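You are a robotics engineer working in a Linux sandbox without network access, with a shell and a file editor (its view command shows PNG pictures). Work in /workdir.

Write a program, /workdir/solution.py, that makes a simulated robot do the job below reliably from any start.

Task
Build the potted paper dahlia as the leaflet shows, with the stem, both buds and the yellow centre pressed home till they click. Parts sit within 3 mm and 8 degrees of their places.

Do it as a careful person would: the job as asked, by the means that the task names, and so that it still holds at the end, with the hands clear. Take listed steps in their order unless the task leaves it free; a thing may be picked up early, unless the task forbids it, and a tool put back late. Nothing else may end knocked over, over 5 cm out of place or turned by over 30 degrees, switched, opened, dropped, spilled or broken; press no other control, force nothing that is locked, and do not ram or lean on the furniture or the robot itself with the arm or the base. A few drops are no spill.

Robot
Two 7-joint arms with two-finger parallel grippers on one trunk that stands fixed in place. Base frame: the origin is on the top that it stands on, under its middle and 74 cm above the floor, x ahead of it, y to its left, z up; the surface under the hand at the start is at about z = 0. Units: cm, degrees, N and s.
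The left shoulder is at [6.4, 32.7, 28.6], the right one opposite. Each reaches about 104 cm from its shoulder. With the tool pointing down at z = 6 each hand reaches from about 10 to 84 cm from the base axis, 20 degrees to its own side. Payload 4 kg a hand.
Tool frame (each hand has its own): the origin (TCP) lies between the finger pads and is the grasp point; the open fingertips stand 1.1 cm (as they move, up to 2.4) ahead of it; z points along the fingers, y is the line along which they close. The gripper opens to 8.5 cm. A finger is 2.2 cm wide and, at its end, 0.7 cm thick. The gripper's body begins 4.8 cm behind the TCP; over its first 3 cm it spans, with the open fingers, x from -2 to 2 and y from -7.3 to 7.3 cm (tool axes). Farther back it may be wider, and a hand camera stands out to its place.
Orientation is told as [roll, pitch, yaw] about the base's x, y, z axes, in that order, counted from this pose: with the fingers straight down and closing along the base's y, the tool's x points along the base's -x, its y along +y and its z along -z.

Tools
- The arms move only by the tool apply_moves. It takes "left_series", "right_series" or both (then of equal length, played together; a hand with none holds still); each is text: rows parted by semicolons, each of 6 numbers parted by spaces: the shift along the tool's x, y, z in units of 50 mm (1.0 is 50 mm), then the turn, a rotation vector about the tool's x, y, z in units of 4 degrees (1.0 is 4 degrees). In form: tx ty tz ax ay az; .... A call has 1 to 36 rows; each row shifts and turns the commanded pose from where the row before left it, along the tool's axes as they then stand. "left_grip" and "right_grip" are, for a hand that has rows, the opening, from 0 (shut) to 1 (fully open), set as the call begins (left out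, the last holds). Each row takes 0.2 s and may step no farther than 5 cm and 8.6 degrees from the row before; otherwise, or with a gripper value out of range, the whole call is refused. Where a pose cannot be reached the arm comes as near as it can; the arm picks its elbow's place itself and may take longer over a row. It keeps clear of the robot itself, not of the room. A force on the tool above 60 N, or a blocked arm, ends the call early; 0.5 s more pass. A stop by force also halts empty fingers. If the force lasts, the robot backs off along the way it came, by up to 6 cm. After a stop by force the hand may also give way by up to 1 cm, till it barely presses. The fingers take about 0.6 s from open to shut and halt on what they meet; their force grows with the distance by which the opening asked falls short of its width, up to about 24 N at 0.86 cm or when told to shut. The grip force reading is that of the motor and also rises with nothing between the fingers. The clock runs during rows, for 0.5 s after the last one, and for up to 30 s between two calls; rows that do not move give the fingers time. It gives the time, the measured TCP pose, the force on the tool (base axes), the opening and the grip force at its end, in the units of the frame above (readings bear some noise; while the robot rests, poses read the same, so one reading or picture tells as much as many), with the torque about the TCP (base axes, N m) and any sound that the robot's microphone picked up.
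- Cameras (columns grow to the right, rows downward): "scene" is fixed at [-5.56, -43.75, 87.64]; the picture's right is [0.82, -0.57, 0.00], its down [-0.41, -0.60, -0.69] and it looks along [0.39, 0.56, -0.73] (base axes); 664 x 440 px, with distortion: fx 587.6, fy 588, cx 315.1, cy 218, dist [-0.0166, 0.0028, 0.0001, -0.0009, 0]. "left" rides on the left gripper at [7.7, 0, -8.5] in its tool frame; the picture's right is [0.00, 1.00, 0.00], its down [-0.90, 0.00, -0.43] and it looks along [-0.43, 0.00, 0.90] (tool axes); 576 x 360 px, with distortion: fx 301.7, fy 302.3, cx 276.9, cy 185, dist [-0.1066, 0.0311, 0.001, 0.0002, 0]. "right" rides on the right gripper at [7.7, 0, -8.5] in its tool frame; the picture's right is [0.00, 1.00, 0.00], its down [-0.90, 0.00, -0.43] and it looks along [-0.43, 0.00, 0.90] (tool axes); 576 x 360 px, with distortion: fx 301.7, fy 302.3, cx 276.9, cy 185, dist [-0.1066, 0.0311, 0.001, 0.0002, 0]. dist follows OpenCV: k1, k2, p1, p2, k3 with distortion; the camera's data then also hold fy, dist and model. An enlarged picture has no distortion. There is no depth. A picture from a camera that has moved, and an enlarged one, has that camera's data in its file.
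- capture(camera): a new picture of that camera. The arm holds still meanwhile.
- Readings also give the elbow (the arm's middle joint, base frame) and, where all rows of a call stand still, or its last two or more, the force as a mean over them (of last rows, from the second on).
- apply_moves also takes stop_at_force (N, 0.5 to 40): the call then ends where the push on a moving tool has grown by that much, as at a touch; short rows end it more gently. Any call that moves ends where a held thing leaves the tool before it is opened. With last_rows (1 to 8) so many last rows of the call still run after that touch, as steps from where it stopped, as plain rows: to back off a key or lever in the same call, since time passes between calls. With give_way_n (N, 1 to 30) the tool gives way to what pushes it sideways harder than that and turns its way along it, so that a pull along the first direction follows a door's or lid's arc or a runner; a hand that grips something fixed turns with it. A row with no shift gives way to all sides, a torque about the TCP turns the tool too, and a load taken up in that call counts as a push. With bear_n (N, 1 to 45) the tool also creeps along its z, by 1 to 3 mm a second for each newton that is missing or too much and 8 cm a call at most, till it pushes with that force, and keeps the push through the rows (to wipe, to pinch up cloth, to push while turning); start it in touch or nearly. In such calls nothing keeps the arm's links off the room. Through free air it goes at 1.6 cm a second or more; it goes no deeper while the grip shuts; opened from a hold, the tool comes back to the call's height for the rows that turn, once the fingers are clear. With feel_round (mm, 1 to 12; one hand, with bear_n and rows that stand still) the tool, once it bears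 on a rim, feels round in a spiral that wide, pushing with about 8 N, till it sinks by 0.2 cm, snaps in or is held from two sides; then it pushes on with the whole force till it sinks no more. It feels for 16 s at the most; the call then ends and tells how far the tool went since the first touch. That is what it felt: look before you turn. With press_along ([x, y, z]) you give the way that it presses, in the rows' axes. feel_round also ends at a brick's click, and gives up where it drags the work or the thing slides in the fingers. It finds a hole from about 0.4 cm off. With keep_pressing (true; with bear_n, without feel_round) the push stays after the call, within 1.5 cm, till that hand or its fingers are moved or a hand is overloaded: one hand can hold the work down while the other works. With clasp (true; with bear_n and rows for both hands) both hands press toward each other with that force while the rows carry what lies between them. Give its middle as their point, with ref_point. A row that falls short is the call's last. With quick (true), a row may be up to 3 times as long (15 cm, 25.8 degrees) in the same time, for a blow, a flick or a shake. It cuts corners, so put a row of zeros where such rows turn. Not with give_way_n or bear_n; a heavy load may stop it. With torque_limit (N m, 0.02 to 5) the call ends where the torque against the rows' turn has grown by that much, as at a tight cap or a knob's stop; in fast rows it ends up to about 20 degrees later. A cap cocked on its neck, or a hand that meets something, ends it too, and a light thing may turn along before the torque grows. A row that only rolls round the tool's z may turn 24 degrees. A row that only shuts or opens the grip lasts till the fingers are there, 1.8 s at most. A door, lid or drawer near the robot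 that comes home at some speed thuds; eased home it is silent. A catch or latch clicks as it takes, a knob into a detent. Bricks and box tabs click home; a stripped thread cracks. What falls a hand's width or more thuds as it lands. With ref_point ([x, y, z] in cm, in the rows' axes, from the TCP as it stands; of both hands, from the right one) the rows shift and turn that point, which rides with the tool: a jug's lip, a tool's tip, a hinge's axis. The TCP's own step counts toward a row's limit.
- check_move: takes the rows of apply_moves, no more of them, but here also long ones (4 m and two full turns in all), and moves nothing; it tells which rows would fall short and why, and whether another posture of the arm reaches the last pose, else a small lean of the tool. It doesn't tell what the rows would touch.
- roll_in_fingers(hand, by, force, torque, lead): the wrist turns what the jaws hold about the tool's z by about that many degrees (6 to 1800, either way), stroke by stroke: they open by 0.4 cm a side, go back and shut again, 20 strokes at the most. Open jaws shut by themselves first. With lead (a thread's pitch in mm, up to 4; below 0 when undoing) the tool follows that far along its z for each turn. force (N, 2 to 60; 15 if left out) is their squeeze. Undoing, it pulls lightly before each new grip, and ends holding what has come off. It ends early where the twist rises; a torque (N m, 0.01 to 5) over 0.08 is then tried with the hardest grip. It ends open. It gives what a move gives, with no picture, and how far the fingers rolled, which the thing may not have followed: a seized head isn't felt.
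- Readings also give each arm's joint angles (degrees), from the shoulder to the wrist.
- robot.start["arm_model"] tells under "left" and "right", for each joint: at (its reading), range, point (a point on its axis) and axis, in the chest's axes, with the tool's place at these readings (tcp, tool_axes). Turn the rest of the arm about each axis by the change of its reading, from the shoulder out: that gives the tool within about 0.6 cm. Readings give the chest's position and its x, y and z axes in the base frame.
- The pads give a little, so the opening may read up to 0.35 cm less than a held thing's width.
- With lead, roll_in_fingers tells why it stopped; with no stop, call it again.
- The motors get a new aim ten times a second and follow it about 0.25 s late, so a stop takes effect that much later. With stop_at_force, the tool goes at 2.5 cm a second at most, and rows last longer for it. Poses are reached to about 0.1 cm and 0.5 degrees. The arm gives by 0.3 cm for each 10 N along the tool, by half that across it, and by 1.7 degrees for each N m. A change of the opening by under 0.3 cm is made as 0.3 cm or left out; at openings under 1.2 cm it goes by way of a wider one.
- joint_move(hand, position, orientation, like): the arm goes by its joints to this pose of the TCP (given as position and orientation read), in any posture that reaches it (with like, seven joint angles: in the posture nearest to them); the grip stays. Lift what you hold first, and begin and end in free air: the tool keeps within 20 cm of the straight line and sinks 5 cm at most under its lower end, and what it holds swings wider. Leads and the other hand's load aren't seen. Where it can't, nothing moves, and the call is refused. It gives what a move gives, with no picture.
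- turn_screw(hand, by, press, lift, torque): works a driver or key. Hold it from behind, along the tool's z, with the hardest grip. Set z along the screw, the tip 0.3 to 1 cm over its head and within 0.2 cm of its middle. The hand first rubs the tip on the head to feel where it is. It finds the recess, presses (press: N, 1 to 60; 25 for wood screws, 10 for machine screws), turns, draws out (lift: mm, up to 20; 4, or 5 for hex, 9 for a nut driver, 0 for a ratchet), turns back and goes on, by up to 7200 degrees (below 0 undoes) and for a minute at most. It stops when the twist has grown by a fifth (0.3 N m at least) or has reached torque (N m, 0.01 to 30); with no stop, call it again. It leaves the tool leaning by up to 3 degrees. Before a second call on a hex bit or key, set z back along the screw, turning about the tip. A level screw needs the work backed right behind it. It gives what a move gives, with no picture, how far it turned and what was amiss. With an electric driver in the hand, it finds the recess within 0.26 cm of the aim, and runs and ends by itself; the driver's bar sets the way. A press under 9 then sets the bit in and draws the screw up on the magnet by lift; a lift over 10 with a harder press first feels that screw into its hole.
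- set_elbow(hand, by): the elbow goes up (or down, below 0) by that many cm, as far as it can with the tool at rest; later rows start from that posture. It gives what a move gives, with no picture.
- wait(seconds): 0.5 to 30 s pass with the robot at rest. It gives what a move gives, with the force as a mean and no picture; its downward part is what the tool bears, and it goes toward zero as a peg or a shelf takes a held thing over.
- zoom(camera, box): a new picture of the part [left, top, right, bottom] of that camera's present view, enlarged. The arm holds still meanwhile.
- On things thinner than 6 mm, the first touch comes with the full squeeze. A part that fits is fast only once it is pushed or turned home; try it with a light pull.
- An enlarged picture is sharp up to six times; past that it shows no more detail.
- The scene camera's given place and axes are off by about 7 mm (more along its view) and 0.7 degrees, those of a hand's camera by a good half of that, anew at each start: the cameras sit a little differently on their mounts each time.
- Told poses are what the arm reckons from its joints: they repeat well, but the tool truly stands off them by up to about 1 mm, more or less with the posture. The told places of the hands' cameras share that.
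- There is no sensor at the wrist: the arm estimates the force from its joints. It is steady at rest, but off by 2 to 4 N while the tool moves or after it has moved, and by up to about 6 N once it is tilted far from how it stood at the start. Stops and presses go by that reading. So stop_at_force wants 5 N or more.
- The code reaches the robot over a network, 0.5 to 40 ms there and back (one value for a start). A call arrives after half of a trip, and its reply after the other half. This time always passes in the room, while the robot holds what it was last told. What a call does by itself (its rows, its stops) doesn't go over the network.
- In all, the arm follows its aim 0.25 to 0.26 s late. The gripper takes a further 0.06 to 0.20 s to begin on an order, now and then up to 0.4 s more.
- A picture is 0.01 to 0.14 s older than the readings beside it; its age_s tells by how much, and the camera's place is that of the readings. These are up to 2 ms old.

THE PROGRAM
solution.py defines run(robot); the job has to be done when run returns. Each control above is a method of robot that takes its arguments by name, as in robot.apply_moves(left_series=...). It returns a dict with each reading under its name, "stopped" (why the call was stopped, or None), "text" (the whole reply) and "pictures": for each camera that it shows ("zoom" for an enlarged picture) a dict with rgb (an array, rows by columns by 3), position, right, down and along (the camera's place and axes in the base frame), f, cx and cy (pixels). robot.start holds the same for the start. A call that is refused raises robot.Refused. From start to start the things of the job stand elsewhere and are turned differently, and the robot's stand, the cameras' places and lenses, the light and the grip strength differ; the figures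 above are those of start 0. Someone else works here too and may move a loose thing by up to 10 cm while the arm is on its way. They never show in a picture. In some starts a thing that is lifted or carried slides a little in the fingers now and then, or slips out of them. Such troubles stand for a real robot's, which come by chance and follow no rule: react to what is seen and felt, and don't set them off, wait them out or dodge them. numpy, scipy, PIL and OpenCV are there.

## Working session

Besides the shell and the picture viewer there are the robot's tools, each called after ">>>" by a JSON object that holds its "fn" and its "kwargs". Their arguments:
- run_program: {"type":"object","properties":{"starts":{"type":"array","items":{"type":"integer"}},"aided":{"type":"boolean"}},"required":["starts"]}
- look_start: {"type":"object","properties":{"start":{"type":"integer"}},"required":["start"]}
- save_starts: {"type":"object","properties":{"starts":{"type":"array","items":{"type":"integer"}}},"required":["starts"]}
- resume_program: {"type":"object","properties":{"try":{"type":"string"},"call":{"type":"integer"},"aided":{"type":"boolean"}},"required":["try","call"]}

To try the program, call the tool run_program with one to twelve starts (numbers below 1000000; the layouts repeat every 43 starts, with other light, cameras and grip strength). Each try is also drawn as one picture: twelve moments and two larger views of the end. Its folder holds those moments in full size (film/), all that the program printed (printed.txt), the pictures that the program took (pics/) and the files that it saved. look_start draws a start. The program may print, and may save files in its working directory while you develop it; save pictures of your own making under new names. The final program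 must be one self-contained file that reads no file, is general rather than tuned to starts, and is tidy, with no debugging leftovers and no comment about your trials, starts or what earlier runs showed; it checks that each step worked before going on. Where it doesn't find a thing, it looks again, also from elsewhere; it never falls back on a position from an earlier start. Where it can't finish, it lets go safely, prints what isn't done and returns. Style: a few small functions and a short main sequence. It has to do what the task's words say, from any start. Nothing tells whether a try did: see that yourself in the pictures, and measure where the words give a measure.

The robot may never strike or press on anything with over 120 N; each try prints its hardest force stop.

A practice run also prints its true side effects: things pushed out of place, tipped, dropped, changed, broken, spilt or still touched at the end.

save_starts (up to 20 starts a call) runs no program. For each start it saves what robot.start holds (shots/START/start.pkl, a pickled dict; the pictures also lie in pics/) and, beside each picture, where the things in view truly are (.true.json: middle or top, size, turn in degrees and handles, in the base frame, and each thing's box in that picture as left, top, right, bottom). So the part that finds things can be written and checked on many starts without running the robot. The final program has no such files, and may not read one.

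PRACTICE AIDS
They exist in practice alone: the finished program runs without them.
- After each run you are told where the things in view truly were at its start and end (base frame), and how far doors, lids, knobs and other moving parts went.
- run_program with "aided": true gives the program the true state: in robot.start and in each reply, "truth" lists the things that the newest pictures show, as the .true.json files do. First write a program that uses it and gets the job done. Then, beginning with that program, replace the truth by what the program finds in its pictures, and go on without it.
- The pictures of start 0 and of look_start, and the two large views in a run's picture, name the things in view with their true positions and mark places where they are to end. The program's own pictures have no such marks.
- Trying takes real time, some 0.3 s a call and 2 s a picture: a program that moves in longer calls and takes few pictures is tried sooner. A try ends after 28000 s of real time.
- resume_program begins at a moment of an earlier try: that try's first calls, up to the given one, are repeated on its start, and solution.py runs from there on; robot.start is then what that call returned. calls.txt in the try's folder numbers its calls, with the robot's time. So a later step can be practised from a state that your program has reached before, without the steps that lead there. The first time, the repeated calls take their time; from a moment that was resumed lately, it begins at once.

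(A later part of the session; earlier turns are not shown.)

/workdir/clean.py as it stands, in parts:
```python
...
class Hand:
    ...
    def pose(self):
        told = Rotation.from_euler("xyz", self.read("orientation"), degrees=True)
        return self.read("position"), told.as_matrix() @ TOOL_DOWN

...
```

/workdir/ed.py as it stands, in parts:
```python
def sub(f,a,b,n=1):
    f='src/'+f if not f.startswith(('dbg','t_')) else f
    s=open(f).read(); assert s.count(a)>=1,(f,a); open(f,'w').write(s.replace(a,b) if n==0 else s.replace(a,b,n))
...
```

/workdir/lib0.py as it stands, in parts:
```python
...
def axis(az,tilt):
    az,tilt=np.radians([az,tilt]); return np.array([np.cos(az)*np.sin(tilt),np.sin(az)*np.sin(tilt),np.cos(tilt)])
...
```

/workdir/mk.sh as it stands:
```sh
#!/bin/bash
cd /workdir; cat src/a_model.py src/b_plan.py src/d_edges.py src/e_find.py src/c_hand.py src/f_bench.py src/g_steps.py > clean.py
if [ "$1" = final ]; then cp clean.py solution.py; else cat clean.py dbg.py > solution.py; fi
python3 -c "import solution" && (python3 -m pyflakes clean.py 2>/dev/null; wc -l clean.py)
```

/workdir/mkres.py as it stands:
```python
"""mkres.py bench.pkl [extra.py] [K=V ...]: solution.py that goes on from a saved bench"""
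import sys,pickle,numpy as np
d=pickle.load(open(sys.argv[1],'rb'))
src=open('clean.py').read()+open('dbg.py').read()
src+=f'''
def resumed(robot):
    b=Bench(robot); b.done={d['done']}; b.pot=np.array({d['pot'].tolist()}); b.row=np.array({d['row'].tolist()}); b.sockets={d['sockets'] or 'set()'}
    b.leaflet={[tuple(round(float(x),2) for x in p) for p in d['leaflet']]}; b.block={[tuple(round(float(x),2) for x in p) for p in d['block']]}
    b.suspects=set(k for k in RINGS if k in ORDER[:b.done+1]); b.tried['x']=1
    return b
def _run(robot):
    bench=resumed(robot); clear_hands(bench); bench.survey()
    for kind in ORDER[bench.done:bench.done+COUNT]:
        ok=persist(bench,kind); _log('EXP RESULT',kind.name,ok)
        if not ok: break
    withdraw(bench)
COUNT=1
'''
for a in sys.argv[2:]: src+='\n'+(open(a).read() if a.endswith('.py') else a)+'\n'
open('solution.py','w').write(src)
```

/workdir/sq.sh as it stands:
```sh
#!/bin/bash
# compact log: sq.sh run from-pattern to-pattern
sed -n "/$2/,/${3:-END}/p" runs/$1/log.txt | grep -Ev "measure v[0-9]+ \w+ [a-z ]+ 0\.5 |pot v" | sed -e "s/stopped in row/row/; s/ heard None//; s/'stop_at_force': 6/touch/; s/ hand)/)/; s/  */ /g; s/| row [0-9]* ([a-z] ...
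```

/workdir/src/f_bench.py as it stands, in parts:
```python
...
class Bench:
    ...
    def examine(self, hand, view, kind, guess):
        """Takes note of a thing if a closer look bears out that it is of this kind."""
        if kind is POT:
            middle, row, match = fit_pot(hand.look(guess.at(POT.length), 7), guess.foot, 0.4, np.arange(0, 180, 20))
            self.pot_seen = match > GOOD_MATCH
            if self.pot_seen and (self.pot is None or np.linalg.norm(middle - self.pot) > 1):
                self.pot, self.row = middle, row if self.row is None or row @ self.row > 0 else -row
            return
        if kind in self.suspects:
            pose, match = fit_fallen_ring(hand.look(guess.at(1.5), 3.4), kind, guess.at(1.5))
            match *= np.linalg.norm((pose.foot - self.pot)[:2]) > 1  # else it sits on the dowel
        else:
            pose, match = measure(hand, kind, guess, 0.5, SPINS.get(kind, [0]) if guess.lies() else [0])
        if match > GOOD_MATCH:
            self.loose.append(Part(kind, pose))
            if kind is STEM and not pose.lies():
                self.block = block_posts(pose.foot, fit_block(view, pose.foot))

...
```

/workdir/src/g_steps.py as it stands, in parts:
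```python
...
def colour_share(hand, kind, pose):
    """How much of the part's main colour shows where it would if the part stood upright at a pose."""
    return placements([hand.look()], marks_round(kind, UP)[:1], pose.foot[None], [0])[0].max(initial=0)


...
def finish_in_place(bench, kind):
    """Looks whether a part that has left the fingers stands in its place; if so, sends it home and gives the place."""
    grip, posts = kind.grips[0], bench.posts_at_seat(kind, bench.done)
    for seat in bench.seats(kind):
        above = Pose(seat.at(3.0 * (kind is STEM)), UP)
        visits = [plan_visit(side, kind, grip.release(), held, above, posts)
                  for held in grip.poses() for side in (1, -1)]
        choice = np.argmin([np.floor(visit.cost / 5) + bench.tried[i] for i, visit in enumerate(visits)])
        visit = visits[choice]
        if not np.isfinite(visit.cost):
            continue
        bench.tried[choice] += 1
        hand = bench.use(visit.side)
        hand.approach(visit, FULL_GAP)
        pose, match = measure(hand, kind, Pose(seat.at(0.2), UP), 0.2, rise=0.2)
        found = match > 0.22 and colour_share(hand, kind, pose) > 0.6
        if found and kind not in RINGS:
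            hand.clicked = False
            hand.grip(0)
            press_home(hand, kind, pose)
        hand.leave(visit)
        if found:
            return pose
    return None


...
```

```bash
cd /workdir; grep -h "share" runs/067*/log.txt | awk '{printf "%s:%s ", $(NF-2), $NF}'; echo; ./sq.sh 067_start16 "EXP dropped medium" END | grep -E "fallen|EXP|TROUBLE|IN PLACE|share|TAKE|seat|0.2 q" | head -50; echo; ./sq.sh 067_start8 "EXP dropped small" END | grep -E "fallen|EXP|TROUBLE|IN PLACE|share|TAKE|seat" | head -30
```

```text
leaf:0.88 large:0.96 medium:1.00 small:0.94 leaf:0.92 large:0.00 large:0.96 medium:0.00 medium:0.00 medium:0.95 small:0.00 leaf:0.95 large:0.00 large:0.96 medium:0.97 small:0.00 small:0.88 leaf:0.95 large:0.96 medium:0.92 small:0.86 leaf:0.96 large:1.00 medium:0.00 medium:1.00 
[284 575] EXP dropped medium ring off 0.4 h 1.6
[284 575] TROUBLE build_in dropped on purpose
[290 598] fallen v114 medium ring q 0.49 mid (34.33 -2.51 21.77) tilt 41 az 96 ERR (0.13 -0.11 -0.33) tilt 40 yaw 169.0
[298 614] fallen v119 medium ring q 0.52 mid (34.28 -2.32 21.76) tilt 42 az 95 ERR (0.08 0.08 -0.34) tilt 40 yaw 169.0
[305 641] measure v122 left medium ring 0.2 q 0.32 mid (34.33 -1.02 18.41) tilt 0 az -180 ERR (0.13 1.38 -3.69) tilt 40 yaw 169.0
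[306 641] share v123 medium ring 0.00
[307 642] IN PLACE None
[310 653] fallen v125 medium ring q 0.49 mid (34.34 -2.49 21.76) tilt 41 az 96 ERR (0.14 -0.09 -0.34) tilt 40 yaw 169.0
[316 667] fallen v128 medium ring q 0.53 mid (34.31 -2.35 21.71) tilt 42 az 95 ERR (0.11 0.05 -0.39) tilt 40 yaw 169.0
[330 721] fallen v135 medium ring q 0.00 mid (34.18 -0.94 20.16) tilt 140 az -86 ERR (-0.02 1.46 -1.94) tilt 40 yaw 169.0
[331 721] fallen v136 medium ring q 0.00 mid (34.18 -0.98 20.18) tilt 140 az -86 ERR (-0.02 1.42 -1.92) tilt 40 yaw 169.0
[334 728] fallen v138 medium ring q 0.49 mid (34.41 -2.41 22.05) tilt 39 az 92 ERR (0.21 -0.01 -0.05) tilt 40 yaw 169.0
[353 805] fallen v147 medium ring q 0.48 mid (34.13 -2.31 21.70) tilt 43 az 93 ERR (-0.07 0.09 -0.40) tilt 40 yaw 169.0
[355 810] TROUBLE build_in the medium ring is nowhere to be seen
[359 821] fallen v150 medium ring q 0.49 mid (34.35 -2.49 21.75) tilt 41 az 95 ERR (0.15 -0.09 -0.35) tilt 40 yaw 169.0
[367 838] fallen v155 medium ring q 0.52 mid (34.32 -2.33 21.77) tilt 42 az 94 ERR (0.12 0.07 -0.33) tilt 40 yaw 169.0
[373 851] measure v158 right medium ring 0.2 q 0.37 mid (34.29 -1.04 18.27) tilt 0 az -180 ERR (0.09 1.36 -3.83) tilt 40 yaw 169.0
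[374 851] share v159 medium ring 0.00
[375 852] IN PLACE None
[379 864] fallen v161 medium ring q 0.49 mid (34.33 -2.50 21.74) tilt 40 az 97 ERR (0.13 -0.10 -0.36) tilt 40 yaw 169.0
[385 878] fallen v164 medium ring q 0.53 mid (34.29 -2.34 21.74) tilt 42 az 95 ERR (0.09 0.06 -0.36) tilt 40 yaw 169.0
[399 932] fallen v171 medium ring q 0.00 mid (34.17 -0.92 20.16) tilt 140 az -87 ERR (-0.03 1.48 -1.94) tilt 40 yaw 169.0
[400 932] fallen v172 medium ring q 0.00 mid (34.18 -0.95 20.17) tilt 140 az -87 ERR (-0.02 1.45 -1.93) tilt 40 yaw 169.0
[403 939] fallen v174 medium ring q 0.48 mid (34.46 -2.42 22.09) tilt 39 az 91 ERR (0.26 -0.02 -0.01) tilt 40 yaw 169.0
[404 939] fallen v175 medium ring q 0.48 mid (34.41 -2.38 22.01) tilt 38 az 91 ERR (0.21 0.02 -0.09) tilt 40 yaw 169.0
[423 1017] fallen v184 medium ring q 0.47 mid (33.94 -2.29 21.40) tilt 42 az 95 ERR (-0.26 0.11 -0.70) tilt 40 yaw 169.0
[425 1022] TROUBLE build_in the medium ring is nowhere to be seen
[429 1033] fallen v187 medium ring q 0.49 mid (34.34 -2.53 21.85) tilt 41 az 96 ERR (0.14 -0.13 -0.25) tilt 40 yaw 169.0
[437 1050] fallen v192 medium ring q 0.52 mid (34.33 -2.37 21.29) tilt 40 az 95 ERR (0.13 0.03 -0.81) tilt 40 yaw 169.0
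[444 1066] measure v195 left medium ring 0.2 q 0.25 mid (34.86 -1.82 19.30) tilt 0 az -180 ERR (0.66 0.58 -2.80) tilt 40 yaw 169.0
[445 1066] share v196 medium ring 0.95
[446 1068] IN PLACE Pose(foot=array([34.85880212, -1.81609855, 17.69907674]), axis=array([0., 0., 1.]))
[446 1068] EXP RESULT medium ring True
[446 1068] TAKE small ring -1 cost 0.0 width 4.95 lean -0 (49.5 -9.3 3.3)
[470 1117] TROUBLE sight_seat the pot is no longer where it was
[481 1138] fallen v203 small ring q 0.00 mid (49.56 -9.37 -0.57) tilt 175 az 102 ERR (0.16 -0.37 -2.17) tilt 0 yaw -166.0
[485 1158] fallen v205 small ring q -3.17 mid (59.60 13.41 1.74) tilt 48 az 23 ERR (10.20 22.41 0.14) tilt 0 yaw -166.0
[486 1158] fallen v206 small ring q -2.73 mid (62.14 24.09 1.74) tilt 48 az 15 ERR (12.74 33.09 0.14) tilt 0 yaw -166.0
[490 1167] fallen v209 small ring q -0.22 mid (61.29 63.09 1.74) tilt 48 az -143 ERR (11.89 72.09 0.14) tilt 0 yaw -166.0
[494 1178] fallen v211 small ring q 0.53 mid (49.61 -9.09 1.06) tilt 4 az 124 ERR (0.21 -0.09 -0.54) tilt 0 yaw -166.0
[496 1183] TAKE small ring 1 cost 1.2 width 4.95 lean -0 (49.7 -9.2 2.8)
[520 1230] TROUBLE sight_seat the pot is no longer where it was
[531 1253] fallen v219 small ring q -0.74 mid (47.80 -7.60 1.74) tilt 48 az 136 ERR (-1.60 1.40 0.14) tilt 0 yaw -163.0
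[532 1253] fallen v220 small ring q -4.43 mid (61.57 18.29 1.74) tilt 48 az 78 ERR (12.17 27.29 0.14) tilt 0 yaw -163.0
[536 1270] fallen v222 small ring q -3.12 mid (59.55 13.45 1.74) tilt 48 az 23 ERR (10.15 22.45 0.14) tilt 0 yaw -163.0
[537 1270] fallen v223 small ring q -2.76 mid (62.08 23.99 1.74) tilt 48 az 15 ERR (12.68 32.99 0.14) tilt 0 yaw -163.0
[541 1279] fallen v226 small ring q -0.15 mid (61.30 63.11 1.74) tilt 48 az -141 ERR (11.90 72.11 0.14) tilt 0 yaw -163.0
[545 1290] fallen v228 small ring q 0.52 mid (49.49 -9.03 1.19) tilt 5 az 121 ERR (0.09 -0.03 -0.41) tilt 0 yaw -163.0
[547 1295] TAKE small ring -1 cost 1.2 width 4.95 lean -8 (49.4 -9.3 2.9)
[570 1329] TROUBLE sight_seat the pot is no longer where it was
```

```bash
cd /workdir && grep -E "fallen|EXP|TROUBLE|IN PLACE|share|TAKE" runs/067_start8/log.txt | sed -n '/TAKE medium/,$p' | cut -c1-150 | head -40; ls runs/067_start8/bench*
```

```text
[182  378] TAKE medium ring -1 cost 0.5 width 1.8 lean -0 (23.9 28.5 3.3)
[201  411] EXP dropped medium ring off 0.7 h 3.7
[201  411] TROUBLE build_in dropped on purpose
[206  426] fallen v66 medium ring q 0.00 mid (37.60 5.63 17.78) tilt 158 az -103 ERR (0.30 0.73 -1.72) tilt 24 yaw -153.0
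[223  469] share v75 medium ring 0.00
[224  470] IN PLACE None
[227  480] fallen v77 medium ring q 0.00 mid (37.62 5.59 17.84) tilt 158 az -101 ERR (0.32 0.69 -1.66) tilt 24 yaw -153.0
[243  518] fallen v86 medium ring q 0.53 mid (37.38 4.87 19.10) tilt 25 az 76 ERR (0.08 -0.03 -0.40) tilt 24 yaw -153.0
[244  518] TAKE medium ring -1 cost 1.2 width 1.8 lean -16 (37.2 4.3 20.8)
[274  571] share v94 medium ring 1.00
[275  572] EXP RESULT medium ring True
[334  734] TROUBLE build_in the small ring is nowhere to be seen
[338  745] fallen v131 small ring q 0.40 mid (11.20 7.18 1.74) tilt 48 az 52 ERR (0.00 -0.12 0.04) tilt 47 yaw 21.0
[346  766] TROUBLE build_in no hand can bring the small ring to its place
[350  778] fallen v137 small ring q 0.41 mid (11.20 7.13 1.74) tilt 48 az 52 ERR (-0.00 -0.17 0.04) tilt 47 yaw 21.0
[358  797] TROUBLE build_in no hand can bring the small ring to its place
[362  810] fallen v143 small ring q 0.40 mid (11.21 7.17 1.74) tilt 48 az 52 ERR (0.01 -0.13 0.04) tilt 47 yaw 21.0
[370  830] TROUBLE build_in no hand can bring the small ring to its place
[370  830] EXP RESULT small ring False
runs/067_start8/bench132.pkl
runs/067_start8/bench201.pkl
runs/067_start8/bench334.pkl
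runs/067_start8/bench346.pkl
runs/067_start8/bench358.pkl
runs/067_start8/bench370.pkl
runs/067_start8/bench61.pkl
```

View /workdir/runs/067_start8/film.png

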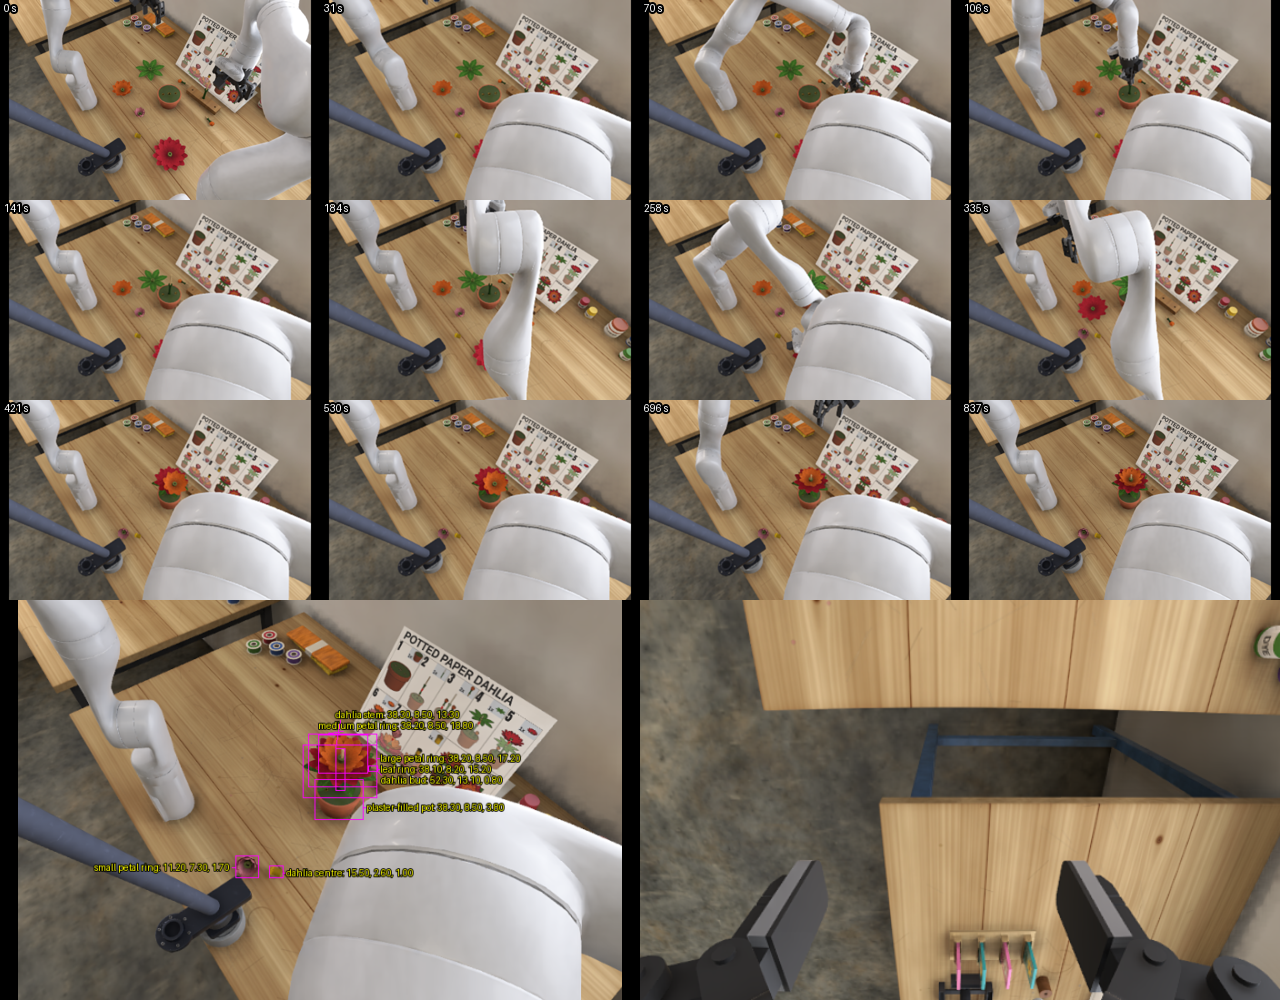

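```bash
cd /workdir && cat > e65.py <<'E'
from ed import *
sub('f_bench.py','''            match *= np.linalg.norm((pose.foot - self.pot)[:2]) > 1  # else it sits on the dowel
''','''            match *= np.linalg.norm((pose.foot - self.pot)[:2]) > 1 or pose.axis[2] < 0.95  # else it is on the dowel
''')
sub('g_steps.py','''        found = match > 0.22 and colour_share(hand, kind, pose) > 0.6
''','''        found = match > 0.22 and np.hypot(*(pose.foot - seat.foot)[:2]) < 0.5 and colour_share(hand, kind, pose) > 0.6
''')
E
python3 e65.py; ./mk.sh; python3 mkres.py runs/067_start16/bench284.pkl
```

```text
1262 clean.py
```

>>> {"fn": "resume_program", "kwargs": {"try": "067_start16", "call": 284, "aided": true}}

```text
start 16: the program ran to its end; ended at 681 s after 56 calls; force stops 0; side effects: none; picture: runs/068_start16/film.png
truly, at the start (base frame, cm): plaster-filled pot middle [34.3, -1.4, 3.8], turned 100.0 degrees; leaf ring middle [26.5, 34.8, 0.7], turned -99.0 degrees; large petal ring middle [14.6, -15.9, 1.3], turned 2.0 degrees; medium petal ring middle [42.1, 16.2, 1.6], turned 174.0 degrees; small petal ring middle [49.5, -9.4, 1.6], turned -172.0 degrees; dahlia stem middle [35.1, -24.3, 8.6], turned -92.0 degrees; dahlia bud middle [30.6, 12.1, 0.8], turned -119.0 degrees; dahlia bud middle [50.5, -20.6, 0.8], turned -45.0 degrees; dahlia centre middle [22.3, 6.1, 1.0], turned 21.0 degrees; drilled block middle [35.1, -24.3, 1.4], turned -92.0 degrees; dye tub middle [72.0, -36.5, 2.7], turned -115.0 degrees; dye tub middle [74.0, -31.0, 2.7], turned -80.0 degrees; leaflet middle [65.8, 7.6, 13.3], turned -92.0 degrees; plaster tub middle [73.0, -48.0, 4.0], turned -90.0 degrees; dye tub middle [67.0, -58.0, 2.7],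 turned -70.0 degrees
truly, at the end (base frame, cm): plaster-filled pot middle [34.3, -1.4, 3.8], turned 100.0 degrees; leaf ring middle [34.3, -1.0, 15.2], turned 83.0 degrees; large petal ring middle [34.2, -1.4, 17.2], turned -158.0 degrees; medium petal ring middle [34.2, -1.3, 18.8], turned 160.0 degrees; small petal ring middle [49.5, -9.4, 1.6], turned -172.0 degrees; dahlia stem middle [34.3, -1.4, 13.3], turned 58.0 degrees; dahlia bud middle [30.6, 12.1, 0.8], turned -119.0 degrees; dahlia bud middle [50.5, -20.6, 0.8], turned -45.0 degrees; dahlia centre middle [22.2, 6.3, 1.0], turned 90.0 degrees
```

```bash
cd /workdir; ./sq.sh 068_start16 "fallen" END | head -30; ./sq.sh 067_start8 "EXP dropped leaf" "TAKE large" | head -30
```

```text
[ 10 600] fallen v4 medium ring q 0.50 mid (34.32 -2.49 21.78) tilt 41 az 96 ERR (0.12 -0.09 -0.32) tilt 40 yaw 169.0
[ 24 628] TAKE medium ring -1 cost 0.0 width 1.8 lean -0 (34.4 -3.6 23.0)
[ 27 635] measure v13 right medium ring 0.3 q 0.52 mid (34.19 -2.32 22.01) tilt 39 az 93 ERR (-0.01 0.08 -0.09) tilt 40 yaw 169.0
[ 29 636] measure v14 right medium ring 0.15 q 0.45 mid (34.22 -2.35 22.02) tilt 38 az 93 ERR (0.02 0.05 -0.08) tilt 40 yaw 169.0
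[ 32 641] right {touch} (34.34 -3.35 23.44) F (-1 -2 2) gap 2.31 
[ 34 643] shut gap 1.67 force 29.3 at (34.35 -3.27 23.36) F (-2 -2 5)
[ 37 646] grip v15 medium ring q 0.37 F 29.5 gap 1.67 at (-0.05 0.00 1.95) lean (-2.8 0.3) tilt 35 TRUE (0.02 -0.04 1.66) tilt 36 err (-0.07 0.05 0.10)
[ 39 652] carried cost 0.0 (34.3 -1.4 20.6)
[ 47 660] seat v17 q 0.38 (34.24 -1.36 17.20) moved (-0.05 -0.04 0.00) ERR (-0.06 0.04) tilt 0
[ 48 660] grip v18 medium ring q 0.39 F 29.8 gap 1.67 at (-0.05 0.00 1.95) lean (-2.5 0.3) tilt 0 TRUE (0.04 -0.09 1.72) tilt 1 err (-0.08 0.10 0.02)
[ 50 669] entered (0.03 -0.02 -0.05)
[ 54 674] share v19 medium ring 1.00
[ 55 675] EXP RESULT medium ring True
[ 56 681] END real 158 cpu 16 pictures 19
```

```bash
cd /workdir && grep -E "fallen|EXP|TROUBLE|IN PLACE|TAKE|small ring|thud|PUT" runs/067_start8/log.txt | sed -n '1,/TAKE medium/p' | cut -c1-150 | head -30
```

```text
[ 14   18] measure v7 left small ring 0.5 q 0.47 mid (22.89 11.15 1.60) tilt 0 az -180 ERR (0.09 -0.05 0.00) tilt 0 yaw -47.0
[ 30   48] TAKE stem 1 cost 1.2 width 0.6 lean 8 (52.6 -1.3 13.0)
[ 56  115] EXP RESULT stem True
[ 56  115] TAKE leaf ring 1 cost 0.1 width 1.8 lean -0 (43.9 31.4 2.9)
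[ 61  124] TROUBLE take the leaf ring is no longer where it was
[ 71  148] measure v29 left small ring 0.5 q 0.48 mid (22.83 11.16 1.60) tilt 0 az -180 ERR (0.03 -0.04 0.00) tilt 0 yaw -47.0
[ 80  169] TAKE leaf ring -1 cost 0.5 width 1.8 lean -0 (40.3 24.3 2.9)
[112  229] EXP RESULT leaf ring True
[112  229] TAKE large ring 1 cost 0.0 width 1.8 lean -0 (21.6 -12.4 3.2)
[132  282] EXP dropped large ring off 3.4 h 1.1
[132  282] TROUBLE build_in dropped on purpose
[138  305] fallen v46 large ring q 0.53 mid (21.91 15.50 1.85) tilt 3 az -79 ERR (0.21 -0.20 0.55) tilt 0 yaw -100.0
[140  305] measure v48 left small ring 0.5 q 0.13 mid (11.43 6.59 1.60) tilt 0 az -180 ERR (0.23 -0.71 -0.10) tilt 47 yaw 21.0
[147  322] measure v52 right small ring 0.5 q 0.13 mid (11.23 6.39 1.60) tilt 0 az -180 ERR (0.03 -0.91 -0.10) tilt 47 yaw 21.0
[148  322] measure v53 right small ring 0.5 q 0.14 mid (75.11 -21.67 1.60) tilt 0 az -180 ERR (63.91 -28.97 -0.10) tilt 47 yaw 21.0
[150  326] TAKE large ring -1 cost 0.9 width 1.8 lean -0 (21.9 15.6 3.7)
[182  378] EXP RESULT large ring True
[182  378] TAKE medium ring -1 cost 0.5 width 1.8 lean -0 (23.9 28.5 3.3)
```

```bash
cd /workdir && ./mk.sh && rm -rf src_069 && cp -r src src_069
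```

```text
1262 clean.py
```

>>> {"fn": "run_program", "kwargs": {"starts": [4323,4324,4325,4326,4327,4328,4329,4330,4331,4332,4333,4334]}}

```text
start 4323: the program ran to its end; ended at 638 s after 338 calls; force stops 0; side effects: none; picture: runs/069_start4323/film.png
truly, at the start (base frame, cm): plaster-filled pot middle [19.1, 14.6, 3.8], turned -67.0 degrees; leaf ring middle [33.5, 45.7, 0.7], turned 91.0 degrees; large petal ring middle [25.6, -19.8, 1.3], turned -168.0 degrees; medium petal ring middle [35.7, 20.6, 1.6], turned -124.0 degrees; small petal ring middle [29.9, 0.3, 1.6], turned 4.0 degrees; dahlia stem middle [44.5, -14.1, 8.6], turned -68.0 degrees; dahlia bud middle [43.1, 4.1, 0.8], turned 14.0 degrees; dahlia bud middle [46.7, -25.4, 0.8], turned 87.0 degrees; dahlia centre middle [13.1, 2.3, 1.0], turned -167.0 degrees; drilled block middle [44.5, -14.1, 1.4], turned -68.0 degrees; leaflet middle [63.5, 6.8, 13.3], turned -90.0 degrees; dye tub middle [74.0, -26.0, 2.7], turned -80.0 degrees; dye tub middle [72.0, -31.5, 2.7], turned -115.0 degrees
truly, at the end (base frame, cm): plaster-filled pot middle [19.1, 14.5, 3.8], turned -67.0 degrees; leaf ring middle [19.0, 14.2, 15.2], turned -99.0 degrees; large petal ring middle [19.1, 14.6, 17.2], turned 37.0 degrees; medium petal ring middle [19.1, 14.6, 18.8], turned 12.0 degrees; small petal ring middle [19.0, 14.5, 20.2], turned 5.0 degrees; dahlia stem middle [19.1, 14.5, 13.3], turned -28.0 degrees; dahlia bud middle [20.2, 11.8, 8.8], turned -33.0 degrees; dahlia centre middle [19.1, 14.5, 21.5], turned -59.0 degrees

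start 4324: the program ran to its end; ended at 590 s after 304 calls; force stops 0; side effects: none; picture: runs/069_start4324/film.png
truly, at the start (base frame, cm): plaster-filled pot middle [23.2, 5.5, 3.8], turned -12.0 degrees; leaf ring middle [46.0, 37.0, 0.7], turned 80.0 degrees; large petal ring middle [16.4, -18.1, 1.3], turned 6.0 degrees; medium petal ring middle [38.6, 17.5, 1.6], turned 79.0 degrees; small petal ring middle [25.5, 19.9, 1.6], turned 47.0 degrees; dahlia stem middle [40.9, -21.9, 8.6], turned -90.0 degrees; dahlia bud middle [48.0, -4.1, 0.8], turned -52.0 degrees; dahlia bud middle [50.1, 4.3, 0.8], turned 93.0 degrees; dahlia centre middle [38.7, -6.5, 1.0], turned 120.0 degrees; drilled block middle [40.9, -21.9, 1.4], turned -90.0 degrees; leaflet middle [66.9, 0.5, 13.3], turned -89.0 degrees; dye tub middle [74.0, -31.0, 2.7], turned -80.0 degrees; dye tub middle [72.0, -36.5, 2.7], turned -115.0 degrees; plaster tub middle [73.0, -48.0, 4.0], turned -90.0 degrees
truly, at the end (base frame, cm): plaster-filled pot middle [23.2, 5.5, 3.8], turned -12.0 degrees; leaf ring middle [23.3, 5.9, 15.2], turned 81.0 degrees; large petal ring middle [23.3, 5.4, 17.2], turned -34.0 degrees; medium petal ring middle [23.3, 5.6, 18.8], turned 74.0 degrees; small petal ring middle [23.3, 5.5, 20.2], turned 18.0 degrees; dahlia stem middle [23.2, 5.5, 13.3], turned 19.0 degrees; dahlia bud middle [20.3, 6.1, 8.8], turned -118.0 degrees; dahlia bud middle [26.2, 4.9, 8.8], turned -58.0 degrees; dahlia centre middle [23.2, 5.5, 21.5], turned -50.0 degrees

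start 4325: the program ran to its end; ended at 633 s after 331 calls; force stops 0; side effects: none; picture: runs/069_start4325/film.png
truly, at the start (base frame, cm): plaster-filled pot middle [30.8, 1.0, 3.8], turned -28.0 degrees; leaf ring middle [40.3, 40.1, 0.7], turned -87.0 degrees; large petal ring middle [29.6, -24.0, 1.3], turned 7.0 degrees; medium petal ring middle [44.2, 19.4, 1.6], turned 40.0 degrees; small petal ring middle [18.0, 22.8, 1.6], turned 112.0 degrees; dahlia stem middle [41.9, -19.4, 8.6], turned -90.0 degrees; dahlia bud middle [17.9, -16.3, 0.8], turned 153.0 degrees; dahlia bud middle [50.6, -30.2, 0.8], turned 162.0 degrees; dahlia centre middle [11.3, -7.4, 1.0], turned 177.0 degrees; drilled block middle [41.9, -19.4, 1.4], turned -90.0 degrees; dye tub middle [72.0, -36.5, 2.7], turned -115.0 degrees; dye tub middle [74.0, -31.0, 2.7], turned -80.0 degrees; leaflet middle [67.0, 5.6, 13.3], turned -85.0 degrees; plaster tub middle [73.0, -48.0, 4.0], turned -90.0 degrees
truly, at the end (base frame, cm): plaster-filled pot middle [30.8, 1.0, 3.8], turned -28.0 degrees; leaf ring middle [31.1, 1.1, 15.2], turned 28.0 degrees; large petal ring middle [30.9, 0.8, 17.2], turned -60.0 degrees; medium petal ring middle [30.9, 1.1, 18.8], turned 39.0 degrees; small petal ring middle [30.8, 1.0, 20.2], turned -120.0 degrees; dahlia stem middle [30.8, 1.0, 13.3], turned -60.0 degrees; dahlia bud middle [33.5, -0.4, 8.8], turned 180.0 degrees; dahlia centre middle [30.8, 1.0, 21.5], turned 56.0 degrees
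the bud slipped out of the fingers

start 4326: the program ran to its end; ended at 623 s after 317 calls; force stops 0; side effects: none; picture: runs/069_start4326/film.png
truly, at the start (base frame, cm): plaster-filled pot middle [25.7, 9.4, 3.8], turned -72.0 degrees; leaf ring middle [16.4, 49.4, 0.7], turned -87.0 degrees; large petal ring middle [18.9, -10.9, 1.3], turned 19.0 degrees; medium petal ring middle [31.9, 26.2, 1.6], turned -105.0 degrees; small petal ring middle [13.0, 22.2, 1.6], turned -78.0 degrees; dahlia stem middle [35.7, -9.4, 8.6], turned -91.0 degrees; dahlia bud middle [39.7, 9.7, 0.8], turned 138.0 degrees; dahlia bud middle [36.6, -23.6, 0.8], turned -138.0 degrees; dahlia centre middle [46.4, 0.1, 1.0], turned -152.0 degrees; drilled block middle [35.7, -9.4, 1.4], turned -91.0 degrees; leaflet middle [60.3, 4.8, 13.3], turned -92.0 degrees; dye tub middle [69.0, -21.0, 2.7], turned -80.0 degrees; dye tub middle [67.0, -26.5, 2.7], turned -115.0 degrees; ribbon reel middle [58.5, 61.5, 1.1], turned -90.0 degrees; plaster tub middle [68.0, -38.0, 4.0], turned -90.0 degrees; crepe fold middle [67.0, 60.0, 1.8], turned -89.0 degrees
truly, at the end (base frame, cm): plaster-filled pot middle [25.7, 9.4, 3.8], turned -71.0 degrees; leaf ring middle [25.6, 9.1, 15.2], turned -97.0 degrees; large petal ring middle [25.8, 9.4, 17.2], turned -23.0 degrees; medium petal ring middle [25.7, 9.3, 18.8], turned -110.0 degrees; small petal ring middle [25.7, 9.5, 20.2], turned -161.0 degrees; dahlia stem middle [25.7, 9.4, 13.3], turned -91.0 degrees; dahlia bud middle [24.8, 12.3, 8.8], turned 76.0 degrees; dahlia bud middle [26.7, 6.6, 8.8], turned -42.0 degrees; dahlia centre middle [25.7, 9.4, 21.5], turned 44.0 degrees

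start 4327: the program ran to its end; ended at 623 s after 323 calls; force stops 0; side effects: none; picture: runs/069_start4327/film.png
truly, at the start (base frame, cm): plaster-filled pot middle [14.1, 1.1, 3.8], turned -174.0 degrees; leaf ring middle [23.2, 37.1, 0.7], turned -165.0 degrees; large petal ring middle [24.8, -31.9, 1.3], turned 174.0 degrees; medium petal ring middle [35.3, 8.3, 1.6], turned -80.0 degrees; small petal ring middle [22.0, 17.6, 1.6], turned -97.0 degrees; dahlia stem middle [39.8, -15.7, 8.6], turned -85.0 degrees; dahlia bud middle [47.8, -5.5, 0.8], turned -43.0 degrees; dahlia bud middle [29.4, -11.8, 0.8], turned 81.0 degrees; dahlia centre middle [42.3, -33.2, 1.0], turned -27.0 degrees; leaflet middle [64.0, 4.2, 13.3], turned -94.0 degrees; drilled block middle [39.8, -15.7, 1.4], turned -85.0 degrees; dye tub middle [72.0, -41.5, 2.7], turned -115.0 degrees; dye tub middle [74.0, -36.0, 2.7], turned -80.0 degrees
truly, at the end (base frame, cm): plaster-filled pot middle [14.2, 1.1, 3.8], turned -174.0 degrees; leaf ring middle [14.1, 0.8, 15.2], turned -116.0 degrees; large petal ring middle [14.3, 1.1, 17.2], turned -21.0 degrees; medium petal ring middle [14.2, 1.3, 18.8], turned 84.0 degrees; small petal ring middle [14.2, 1.1, 20.2], turned 28.0 degrees; dahlia stem middle [14.2, 1.1, 13.3], turned 156.0 degrees; dahlia bud middle [17.2, 1.5, 8.8], turned -14.0 degrees; dahlia bud middle [11.2, 0.8, 8.8], turned 111.0 degrees; dahlia centre middle [14.2, 1.1, 21.5], turned 28.0 degrees

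start 4328: the program ran to its end; ended at 573 s after 296 calls; force stops 0; side effects: none; picture: runs/069_start4328/film.png
truly, at the start (base frame, cm): plaster-filled pot middle [43.9, -9.6, 3.8], turned -115.0 degrees; leaf ring middle [35.2, 33.5, 0.7], turned 104.0 degrees; large petal ring middle [21.0, -31.3, 1.3], turned -96.0 degrees; medium petal ring middle [29.1, -1.0, 1.6], turned -174.0 degrees; small petal ring middle [13.6, 17.4, 1.6], turned -157.0 degrees; dahlia stem middle [39.7, -30.1, 8.6], turned -106.0 degrees; dahlia bud middle [19.0, -15.7, 0.8], turned 30.0 degrees; dahlia bud middle [32.7, -43.6, 0.8], turned -2.0 degrees; dahlia centre middle [37.2, -44.2, 1.0], turned -55.0 degrees; leaflet middle [65.9, -2.1, 13.3], turned -87.0 degrees; drilled block middle [39.7, -30.1, 1.4], turned -106.0 degrees
truly, at the end (base frame, cm): plaster-filled pot middle [43.9, -9.6, 3.8], turned -115.0 degrees; leaf ring middle [43.7, -9.3, 15.2], turned 110.0 degrees; large petal ring middle [43.8, -9.8, 17.2], turned -96.0 degrees; medium petal ring middle [43.8, -9.6, 18.8], turned 165.0 degrees; small petal ring middle [43.8, -9.6, 20.2], turned -37.0 degrees; dahlia stem middle [43.9, -9.6, 13.3], turned -16.0 degrees; dahlia bud middle [42.6, -12.3, 8.8], turned -58.0 degrees; dahlia centre middle [43.9, -9.6, 21.5], turned 163.0 degrees

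start 4329: the program ran to its end; ended at 767 s after 388 calls; force stops 0; side effects: none; picture: runs/069_start4329/film.png
truly, at the start (base frame, cm): plaster-filled pot middle [36.7, 1.6, 3.8], turned 5.0 degrees; leaf ring middle [35.2, 42.1, 0.7], turned -28.0 degrees; large petal ring middle [17.0, -9.8, 1.3], turned -173.0 degrees; medium petal ring middle [35.3, 17.1, 1.6], turned -91.0 degrees; small petal ring middle [15.0, 14.7, 1.6], turned 32.0 degrees; dahlia stem middle [37.3, -17.8, 8.6], turned -88.0 degrees; dahlia bud middle [24.1, 7.4, 0.8], turned -44.0 degrees; dahlia bud middle [47.3, -19.3, 0.8], turned 48.0 degrees; dahlia centre middle [45.0, -8.1, 1.0], turned -51.0 degrees; drilled block middle [37.3, -17.8, 1.4], turned -88.0 degrees; leaflet middle [59.8, 4.0, 13.3], turned -91.0 degrees; dye tub middle [69.0, -31.0, 2.7], turned -80.0 degrees; dye tub middle [67.0, -36.5, 2.7], turned -115.0 degrees
truly, at the end (base frame, cm): plaster-filled pot middle [36.7, 1.6, 3.8], turned 5.0 degrees; leaf ring middle [36.8, 1.9, 15.2], turned 67.0 degrees; large petal ring middle [36.6, 1.6, 17.2], turned 157.0 degrees; medium petal ring middle [36.6, 1.5, 18.8], turned -136.0 degrees; small petal ring middle [36.7, 1.5, 20.2], turned 151.0 degrees; dahlia stem middle [36.7, 1.6, 13.3], turned -73.0 degrees; dahlia bud middle [33.7, 1.3, 8.8], turned 165.0 degrees; dahlia bud middle [39.7, 1.8, 8.8], turned 51.0 degrees; dahlia centre middle [36.7, 1.6, 21.5], turned 2.0 degrees
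the large ring is no longer where it was
the centre slipped out of the fingers
the centre slipped out of the fingers

start 4330: the program ran to its end; ended at 613 s after 314 calls; force stops 0; side effects: none; picture: runs/069_start4330/film.png
truly, at the start (base frame, cm): plaster-filled pot middle [37.8, 7.5, 3.8], turned -173.0 degrees; leaf ring middle [24.5, 47.2, 0.7], turned 85.0 degrees; large petal ring middle [26.1, -16.8, 1.3], turned 140.0 degrees; medium petal ring middle [41.6, 28.4, 1.6], turned 138.0 degrees; small petal ring middle [23.4, 20.9, 1.6], turned -163.0 degrees; dahlia stem middle [46.5, -10.0, 8.6], turned -87.0 degrees; dahlia bud middle [50.7, 10.9, 0.8], turned 162.0 degrees; dahlia centre middle [27.1, 13.4, 1.0], turned -80.0 degrees; drilled block middle [46.5, -10.0, 1.4], turned -87.0 degrees; leaflet middle [67.0, 9.7, 13.3], turned -85.0 degrees; dye tub middle [74.0, -21.0, 2.7], turned -80.0 degrees; ribbon reel middle [63.5, 61.5, 1.1], turned -90.0 degrees; dye tub middle [72.0, -26.5, 2.7], turned -115.0 degrees
truly, at the end (base frame, cm): plaster-filled pot middle [37.8, 7.5, 3.8], turned -173.0 degrees; leaf ring middle [38.0, 7.8, 15.2], turned 68.0 degrees; large petal ring middle [37.8, 7.4, 17.2], turned -106.0 degrees; medium petal ring middle [38.0, 7.6, 18.8], turned 7.0 degrees; small petal ring middle [37.8, 7.5, 20.2], turned 49.0 degrees; dahlia stem middle [37.8, 7.5, 13.3], turned -87.0 degrees; dahlia bud middle [40.8, 7.9, 8.8], turned -76.0 degrees; dahlia bud middle [34.9, 7.2, 8.8], turned -134.0 degrees; dahlia centre middle [37.8, 7.5, 21.5], turned -74.0 degrees

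start 4331: the program ran to its end; ended at 615 s after 304 calls; force stops 0; side effects: none; picture: runs/069_start4331/film.png
truly, at the start (base frame, cm): plaster-filled pot middle [32.4, 9.9, 3.8], turned -32.0 degrees; leaf ring middle [30.8, 51.4, 0.7], turned -102.0 degrees; large petal ring middle [28.1, -15.4, 1.3], turned -106.0 degrees; medium petal ring middle [36.0, 30.4, 1.6], turned 16.0 degrees; small petal ring middle [18.3, 18.1, 1.6], turned -8.0 degrees; dahlia stem middle [48.2, -12.3, 8.6], turned -82.0 degrees; dahlia bud middle [42.0, 22.9, 0.8], turned -121.0 degrees; dahlia bud middle [44.0, 13.3, 0.8], turned -16.0 degrees; dahlia centre middle [20.7, 11.4, 1.0], turned -35.0 degrees; drilled block middle [48.2, -12.3, 1.4], turned -82.0 degrees; leaflet middle [65.8, 18.0, 13.3], turned -94.0 degrees; ribbon reel middle [63.5, 61.5, 1.1], turned -90.0 degrees; crepe fold middle [72.0, 60.0, 1.8], turned -89.0 degrees; crepe fold middle [72.0, 60.0, 0.6], turned -94.0 degrees; ribbon reel middle [61.5, 68.5, 1.1], turned -90.0 degrees
truly, at the end (base frame, cm): plaster-filled pot middle [32.4, 9.9, 3.8], turned -32.0 degrees; leaf ring middle [32.7, 9.7, 15.2], turned -26.0 degrees; large petal ring middle [32.5, 9.9, 17.2], turned 15.0 degrees; medium petal ring middle [32.4, 10.0, 18.8], turned 106.0 degrees; small petal ring middle [32.4, 9.9, 20.2], turned 97.0 degrees; dahlia stem middle [32.4, 9.9, 13.3], turned -98.0 degrees; dahlia bud middle [34.9, 8.3, 8.8], turned -73.0 degrees; dahlia bud middle [29.8, 11.5, 8.8], turned 152.0 degrees; dahlia centre middle [32.4, 9.9, 21.5], turned -63.0 degrees

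start 4332: the program ran to its end; ended at 633 s after 317 calls; force stops 0; side effects: none; picture: runs/069_start4332/film.png
truly, at the start (base frame, cm): plaster-filled pot middle [46.2, 8.7, 3.8], turned 11.0 degrees; leaf ring middle [38.0, 50.1, 0.7], turned -94.0 degrees; large petal ring middle [20.1, -16.2, 1.3], turned 122.0 degrees; medium petal ring middle [41.4, 22.4, 1.6], turned -89.0 degrees; small petal ring middle [19.0, 30.6, 1.6], turned 12.0 degrees; dahlia stem middle [44.2, -9.5, 8.6], turned -96.0 degrees; dahlia bud middle [23.6, 19.3, 0.8], turned -45.0 degrees; dahlia bud middle [37.2, -18.6, 0.8], turned -76.0 degrees; dahlia centre middle [18.3, 3.3, 1.0], turned 163.0 degrees; drilled block middle [44.2, -9.5, 1.4], turned -96.0 degrees; leaflet middle [65.8, 13.9, 13.3], turned -92.0 degrees
truly, at the end (base frame, cm): plaster-filled pot middle [46.1, 8.8, 3.8], turned 11.0 degrees; leaf ring middle [45.9, 9.1, 15.2], turned 113.0 degrees; large petal ring middle [46.1, 8.8, 17.2], turned 68.0 degrees; medium petal ring middle [46.2, 8.6, 18.8], turned -63.0 degrees; small petal ring middle [46.1, 8.7, 20.2], turned -21.0 degrees; dahlia stem middle [46.1, 8.8, 13.3], turned -80.0 degrees; dahlia bud middle [49.1, 9.3, 8.8], turned -34.0 degrees; dahlia bud middle [43.2, 8.2, 8.8], turned 150.0 degrees; dahlia centre middle [46.1, 8.8, 21.5], turned -99.0 degrees

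start 4333: the program ran to its end; ended at 539 s after 312 calls; force stops 0; side effects: none; picture: runs/069_start4333/film.png
truly, at the start (base frame, cm): plaster-filled pot middle [13.7, 18.6, 3.8], turned -9.0 degrees; leaf ring middle [42.4, 38.4, 0.7], turned -86.0 degrees; large petal ring middle [15.1, -4.6, 1.3], turned -12.0 degrees; medium petal ring middle [30.7, 20.7, 1.6], turned 178.0 degrees; small petal ring middle [41.8, 15.6, 1.6], turned 128.0 degrees; dahlia stem middle [40.0, -14.0, 8.6], turned -77.0 degrees; dahlia bud middle [31.1, -21.7, 0.8], turned 91.0 degrees; dahlia bud middle [34.2, 0.5, 0.8], turned -79.0 degrees; dahlia centre middle [54.4, -11.9, 1.0], turned -89.0 degrees; leaflet middle [67.4, 18.8, 13.3], turned -86.0 degrees; drilled block middle [40.0, -14.0, 1.4], turned -77.0 degrees; dye tub middle [72.0, -26.5, 2.7], turned -115.0 degrees; dye tub middle [74.0, -21.0, 2.7], turned -80.0 degrees
truly, at the end (base frame, cm): plaster-filled pot middle [13.7, 18.6, 3.8], turned -9.0 degrees; leaf ring middle [14.0, 18.3, 15.2], turned -57.0 degrees; large petal ring middle [13.8, 18.7, 17.2], turned 65.0 degrees; medium petal ring middle [13.7, 18.5, 18.8], turned -113.0 degrees; small petal ring middle [13.8, 18.7, 20.2], turned -159.0 degrees; dahlia stem middle [13.7, 18.6, 13.3], turned -30.0 degrees; dahlia bud middle [10.8, 19.1, 8.8], turned -144.0 degrees; dahlia bud middle [16.7, 18.2, 8.8], turned -14.0 degrees; dahlia centre middle [13.7, 18.6, 21.5], turned -16.0 degrees
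the large ring is no longer where it was

start 4334: the program ran to its end; ended at 623 s after 325 calls; force stops 0; side effects: none; picture: runs/069_start4334/film.png
truly, at the start (base frame, cm): plaster-filled pot middle [36.2, 9.1, 3.8], turned -149.0 degrees; leaf ring middle [27.1, 48.0, 0.7], turned -113.0 degrees; large petal ring middle [24.7, -17.6, 1.3], turned -34.0 degrees; medium petal ring middle [47.3, 26.4, 1.6], turned 89.0 degrees; small petal ring middle [19.0, 18.6, 1.6], turned -95.0 degrees; dahlia stem middle [40.3, -12.3, 8.6], turned -97.0 degrees; dahlia bud middle [52.6, 7.2, 0.8], turned -37.0 degrees; dahlia bud middle [21.8, 7.4, 0.8], turned 96.0 degrees; dahlia centre middle [47.0, -5.4, 1.0], turned 57.0 degrees; drilled block middle [40.3, -12.3, 1.4], turned -97.0 degrees; leaflet middle [67.6, 7.2, 13.3], turned -89.0 degrees; dye tub middle [72.0, -26.5, 2.7], turned -115.0 degrees; dye tub middle [74.0, -21.0, 2.7], turned -80.0 degrees
truly, at the end (base frame, cm): plaster-filled pot middle [36.2, 9.1, 3.8], turned -149.0 degrees; leaf ring middle [36.2, 8.7, 15.2], turned -99.0 degrees; large petal ring middle [36.2, 9.3, 17.2], turned 86.0 degrees; medium petal ring middle [36.2, 9.3, 18.8], turned 89.0 degrees; small petal ring middle [36.2, 9.1, 20.2], turned 84.0 degrees; dahlia stem middle [36.2, 9.1, 13.3], turned 10.0 degrees; dahlia bud middle [33.6, 7.6, 8.8], turned -120.0 degrees; dahlia bud middle [38.8, 10.7, 8.8], turned 75.0 degrees; dahlia centre middle [36.2, 9.1, 21.5], turned -74.0 degrees
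the fingers missed the leaf ring
```

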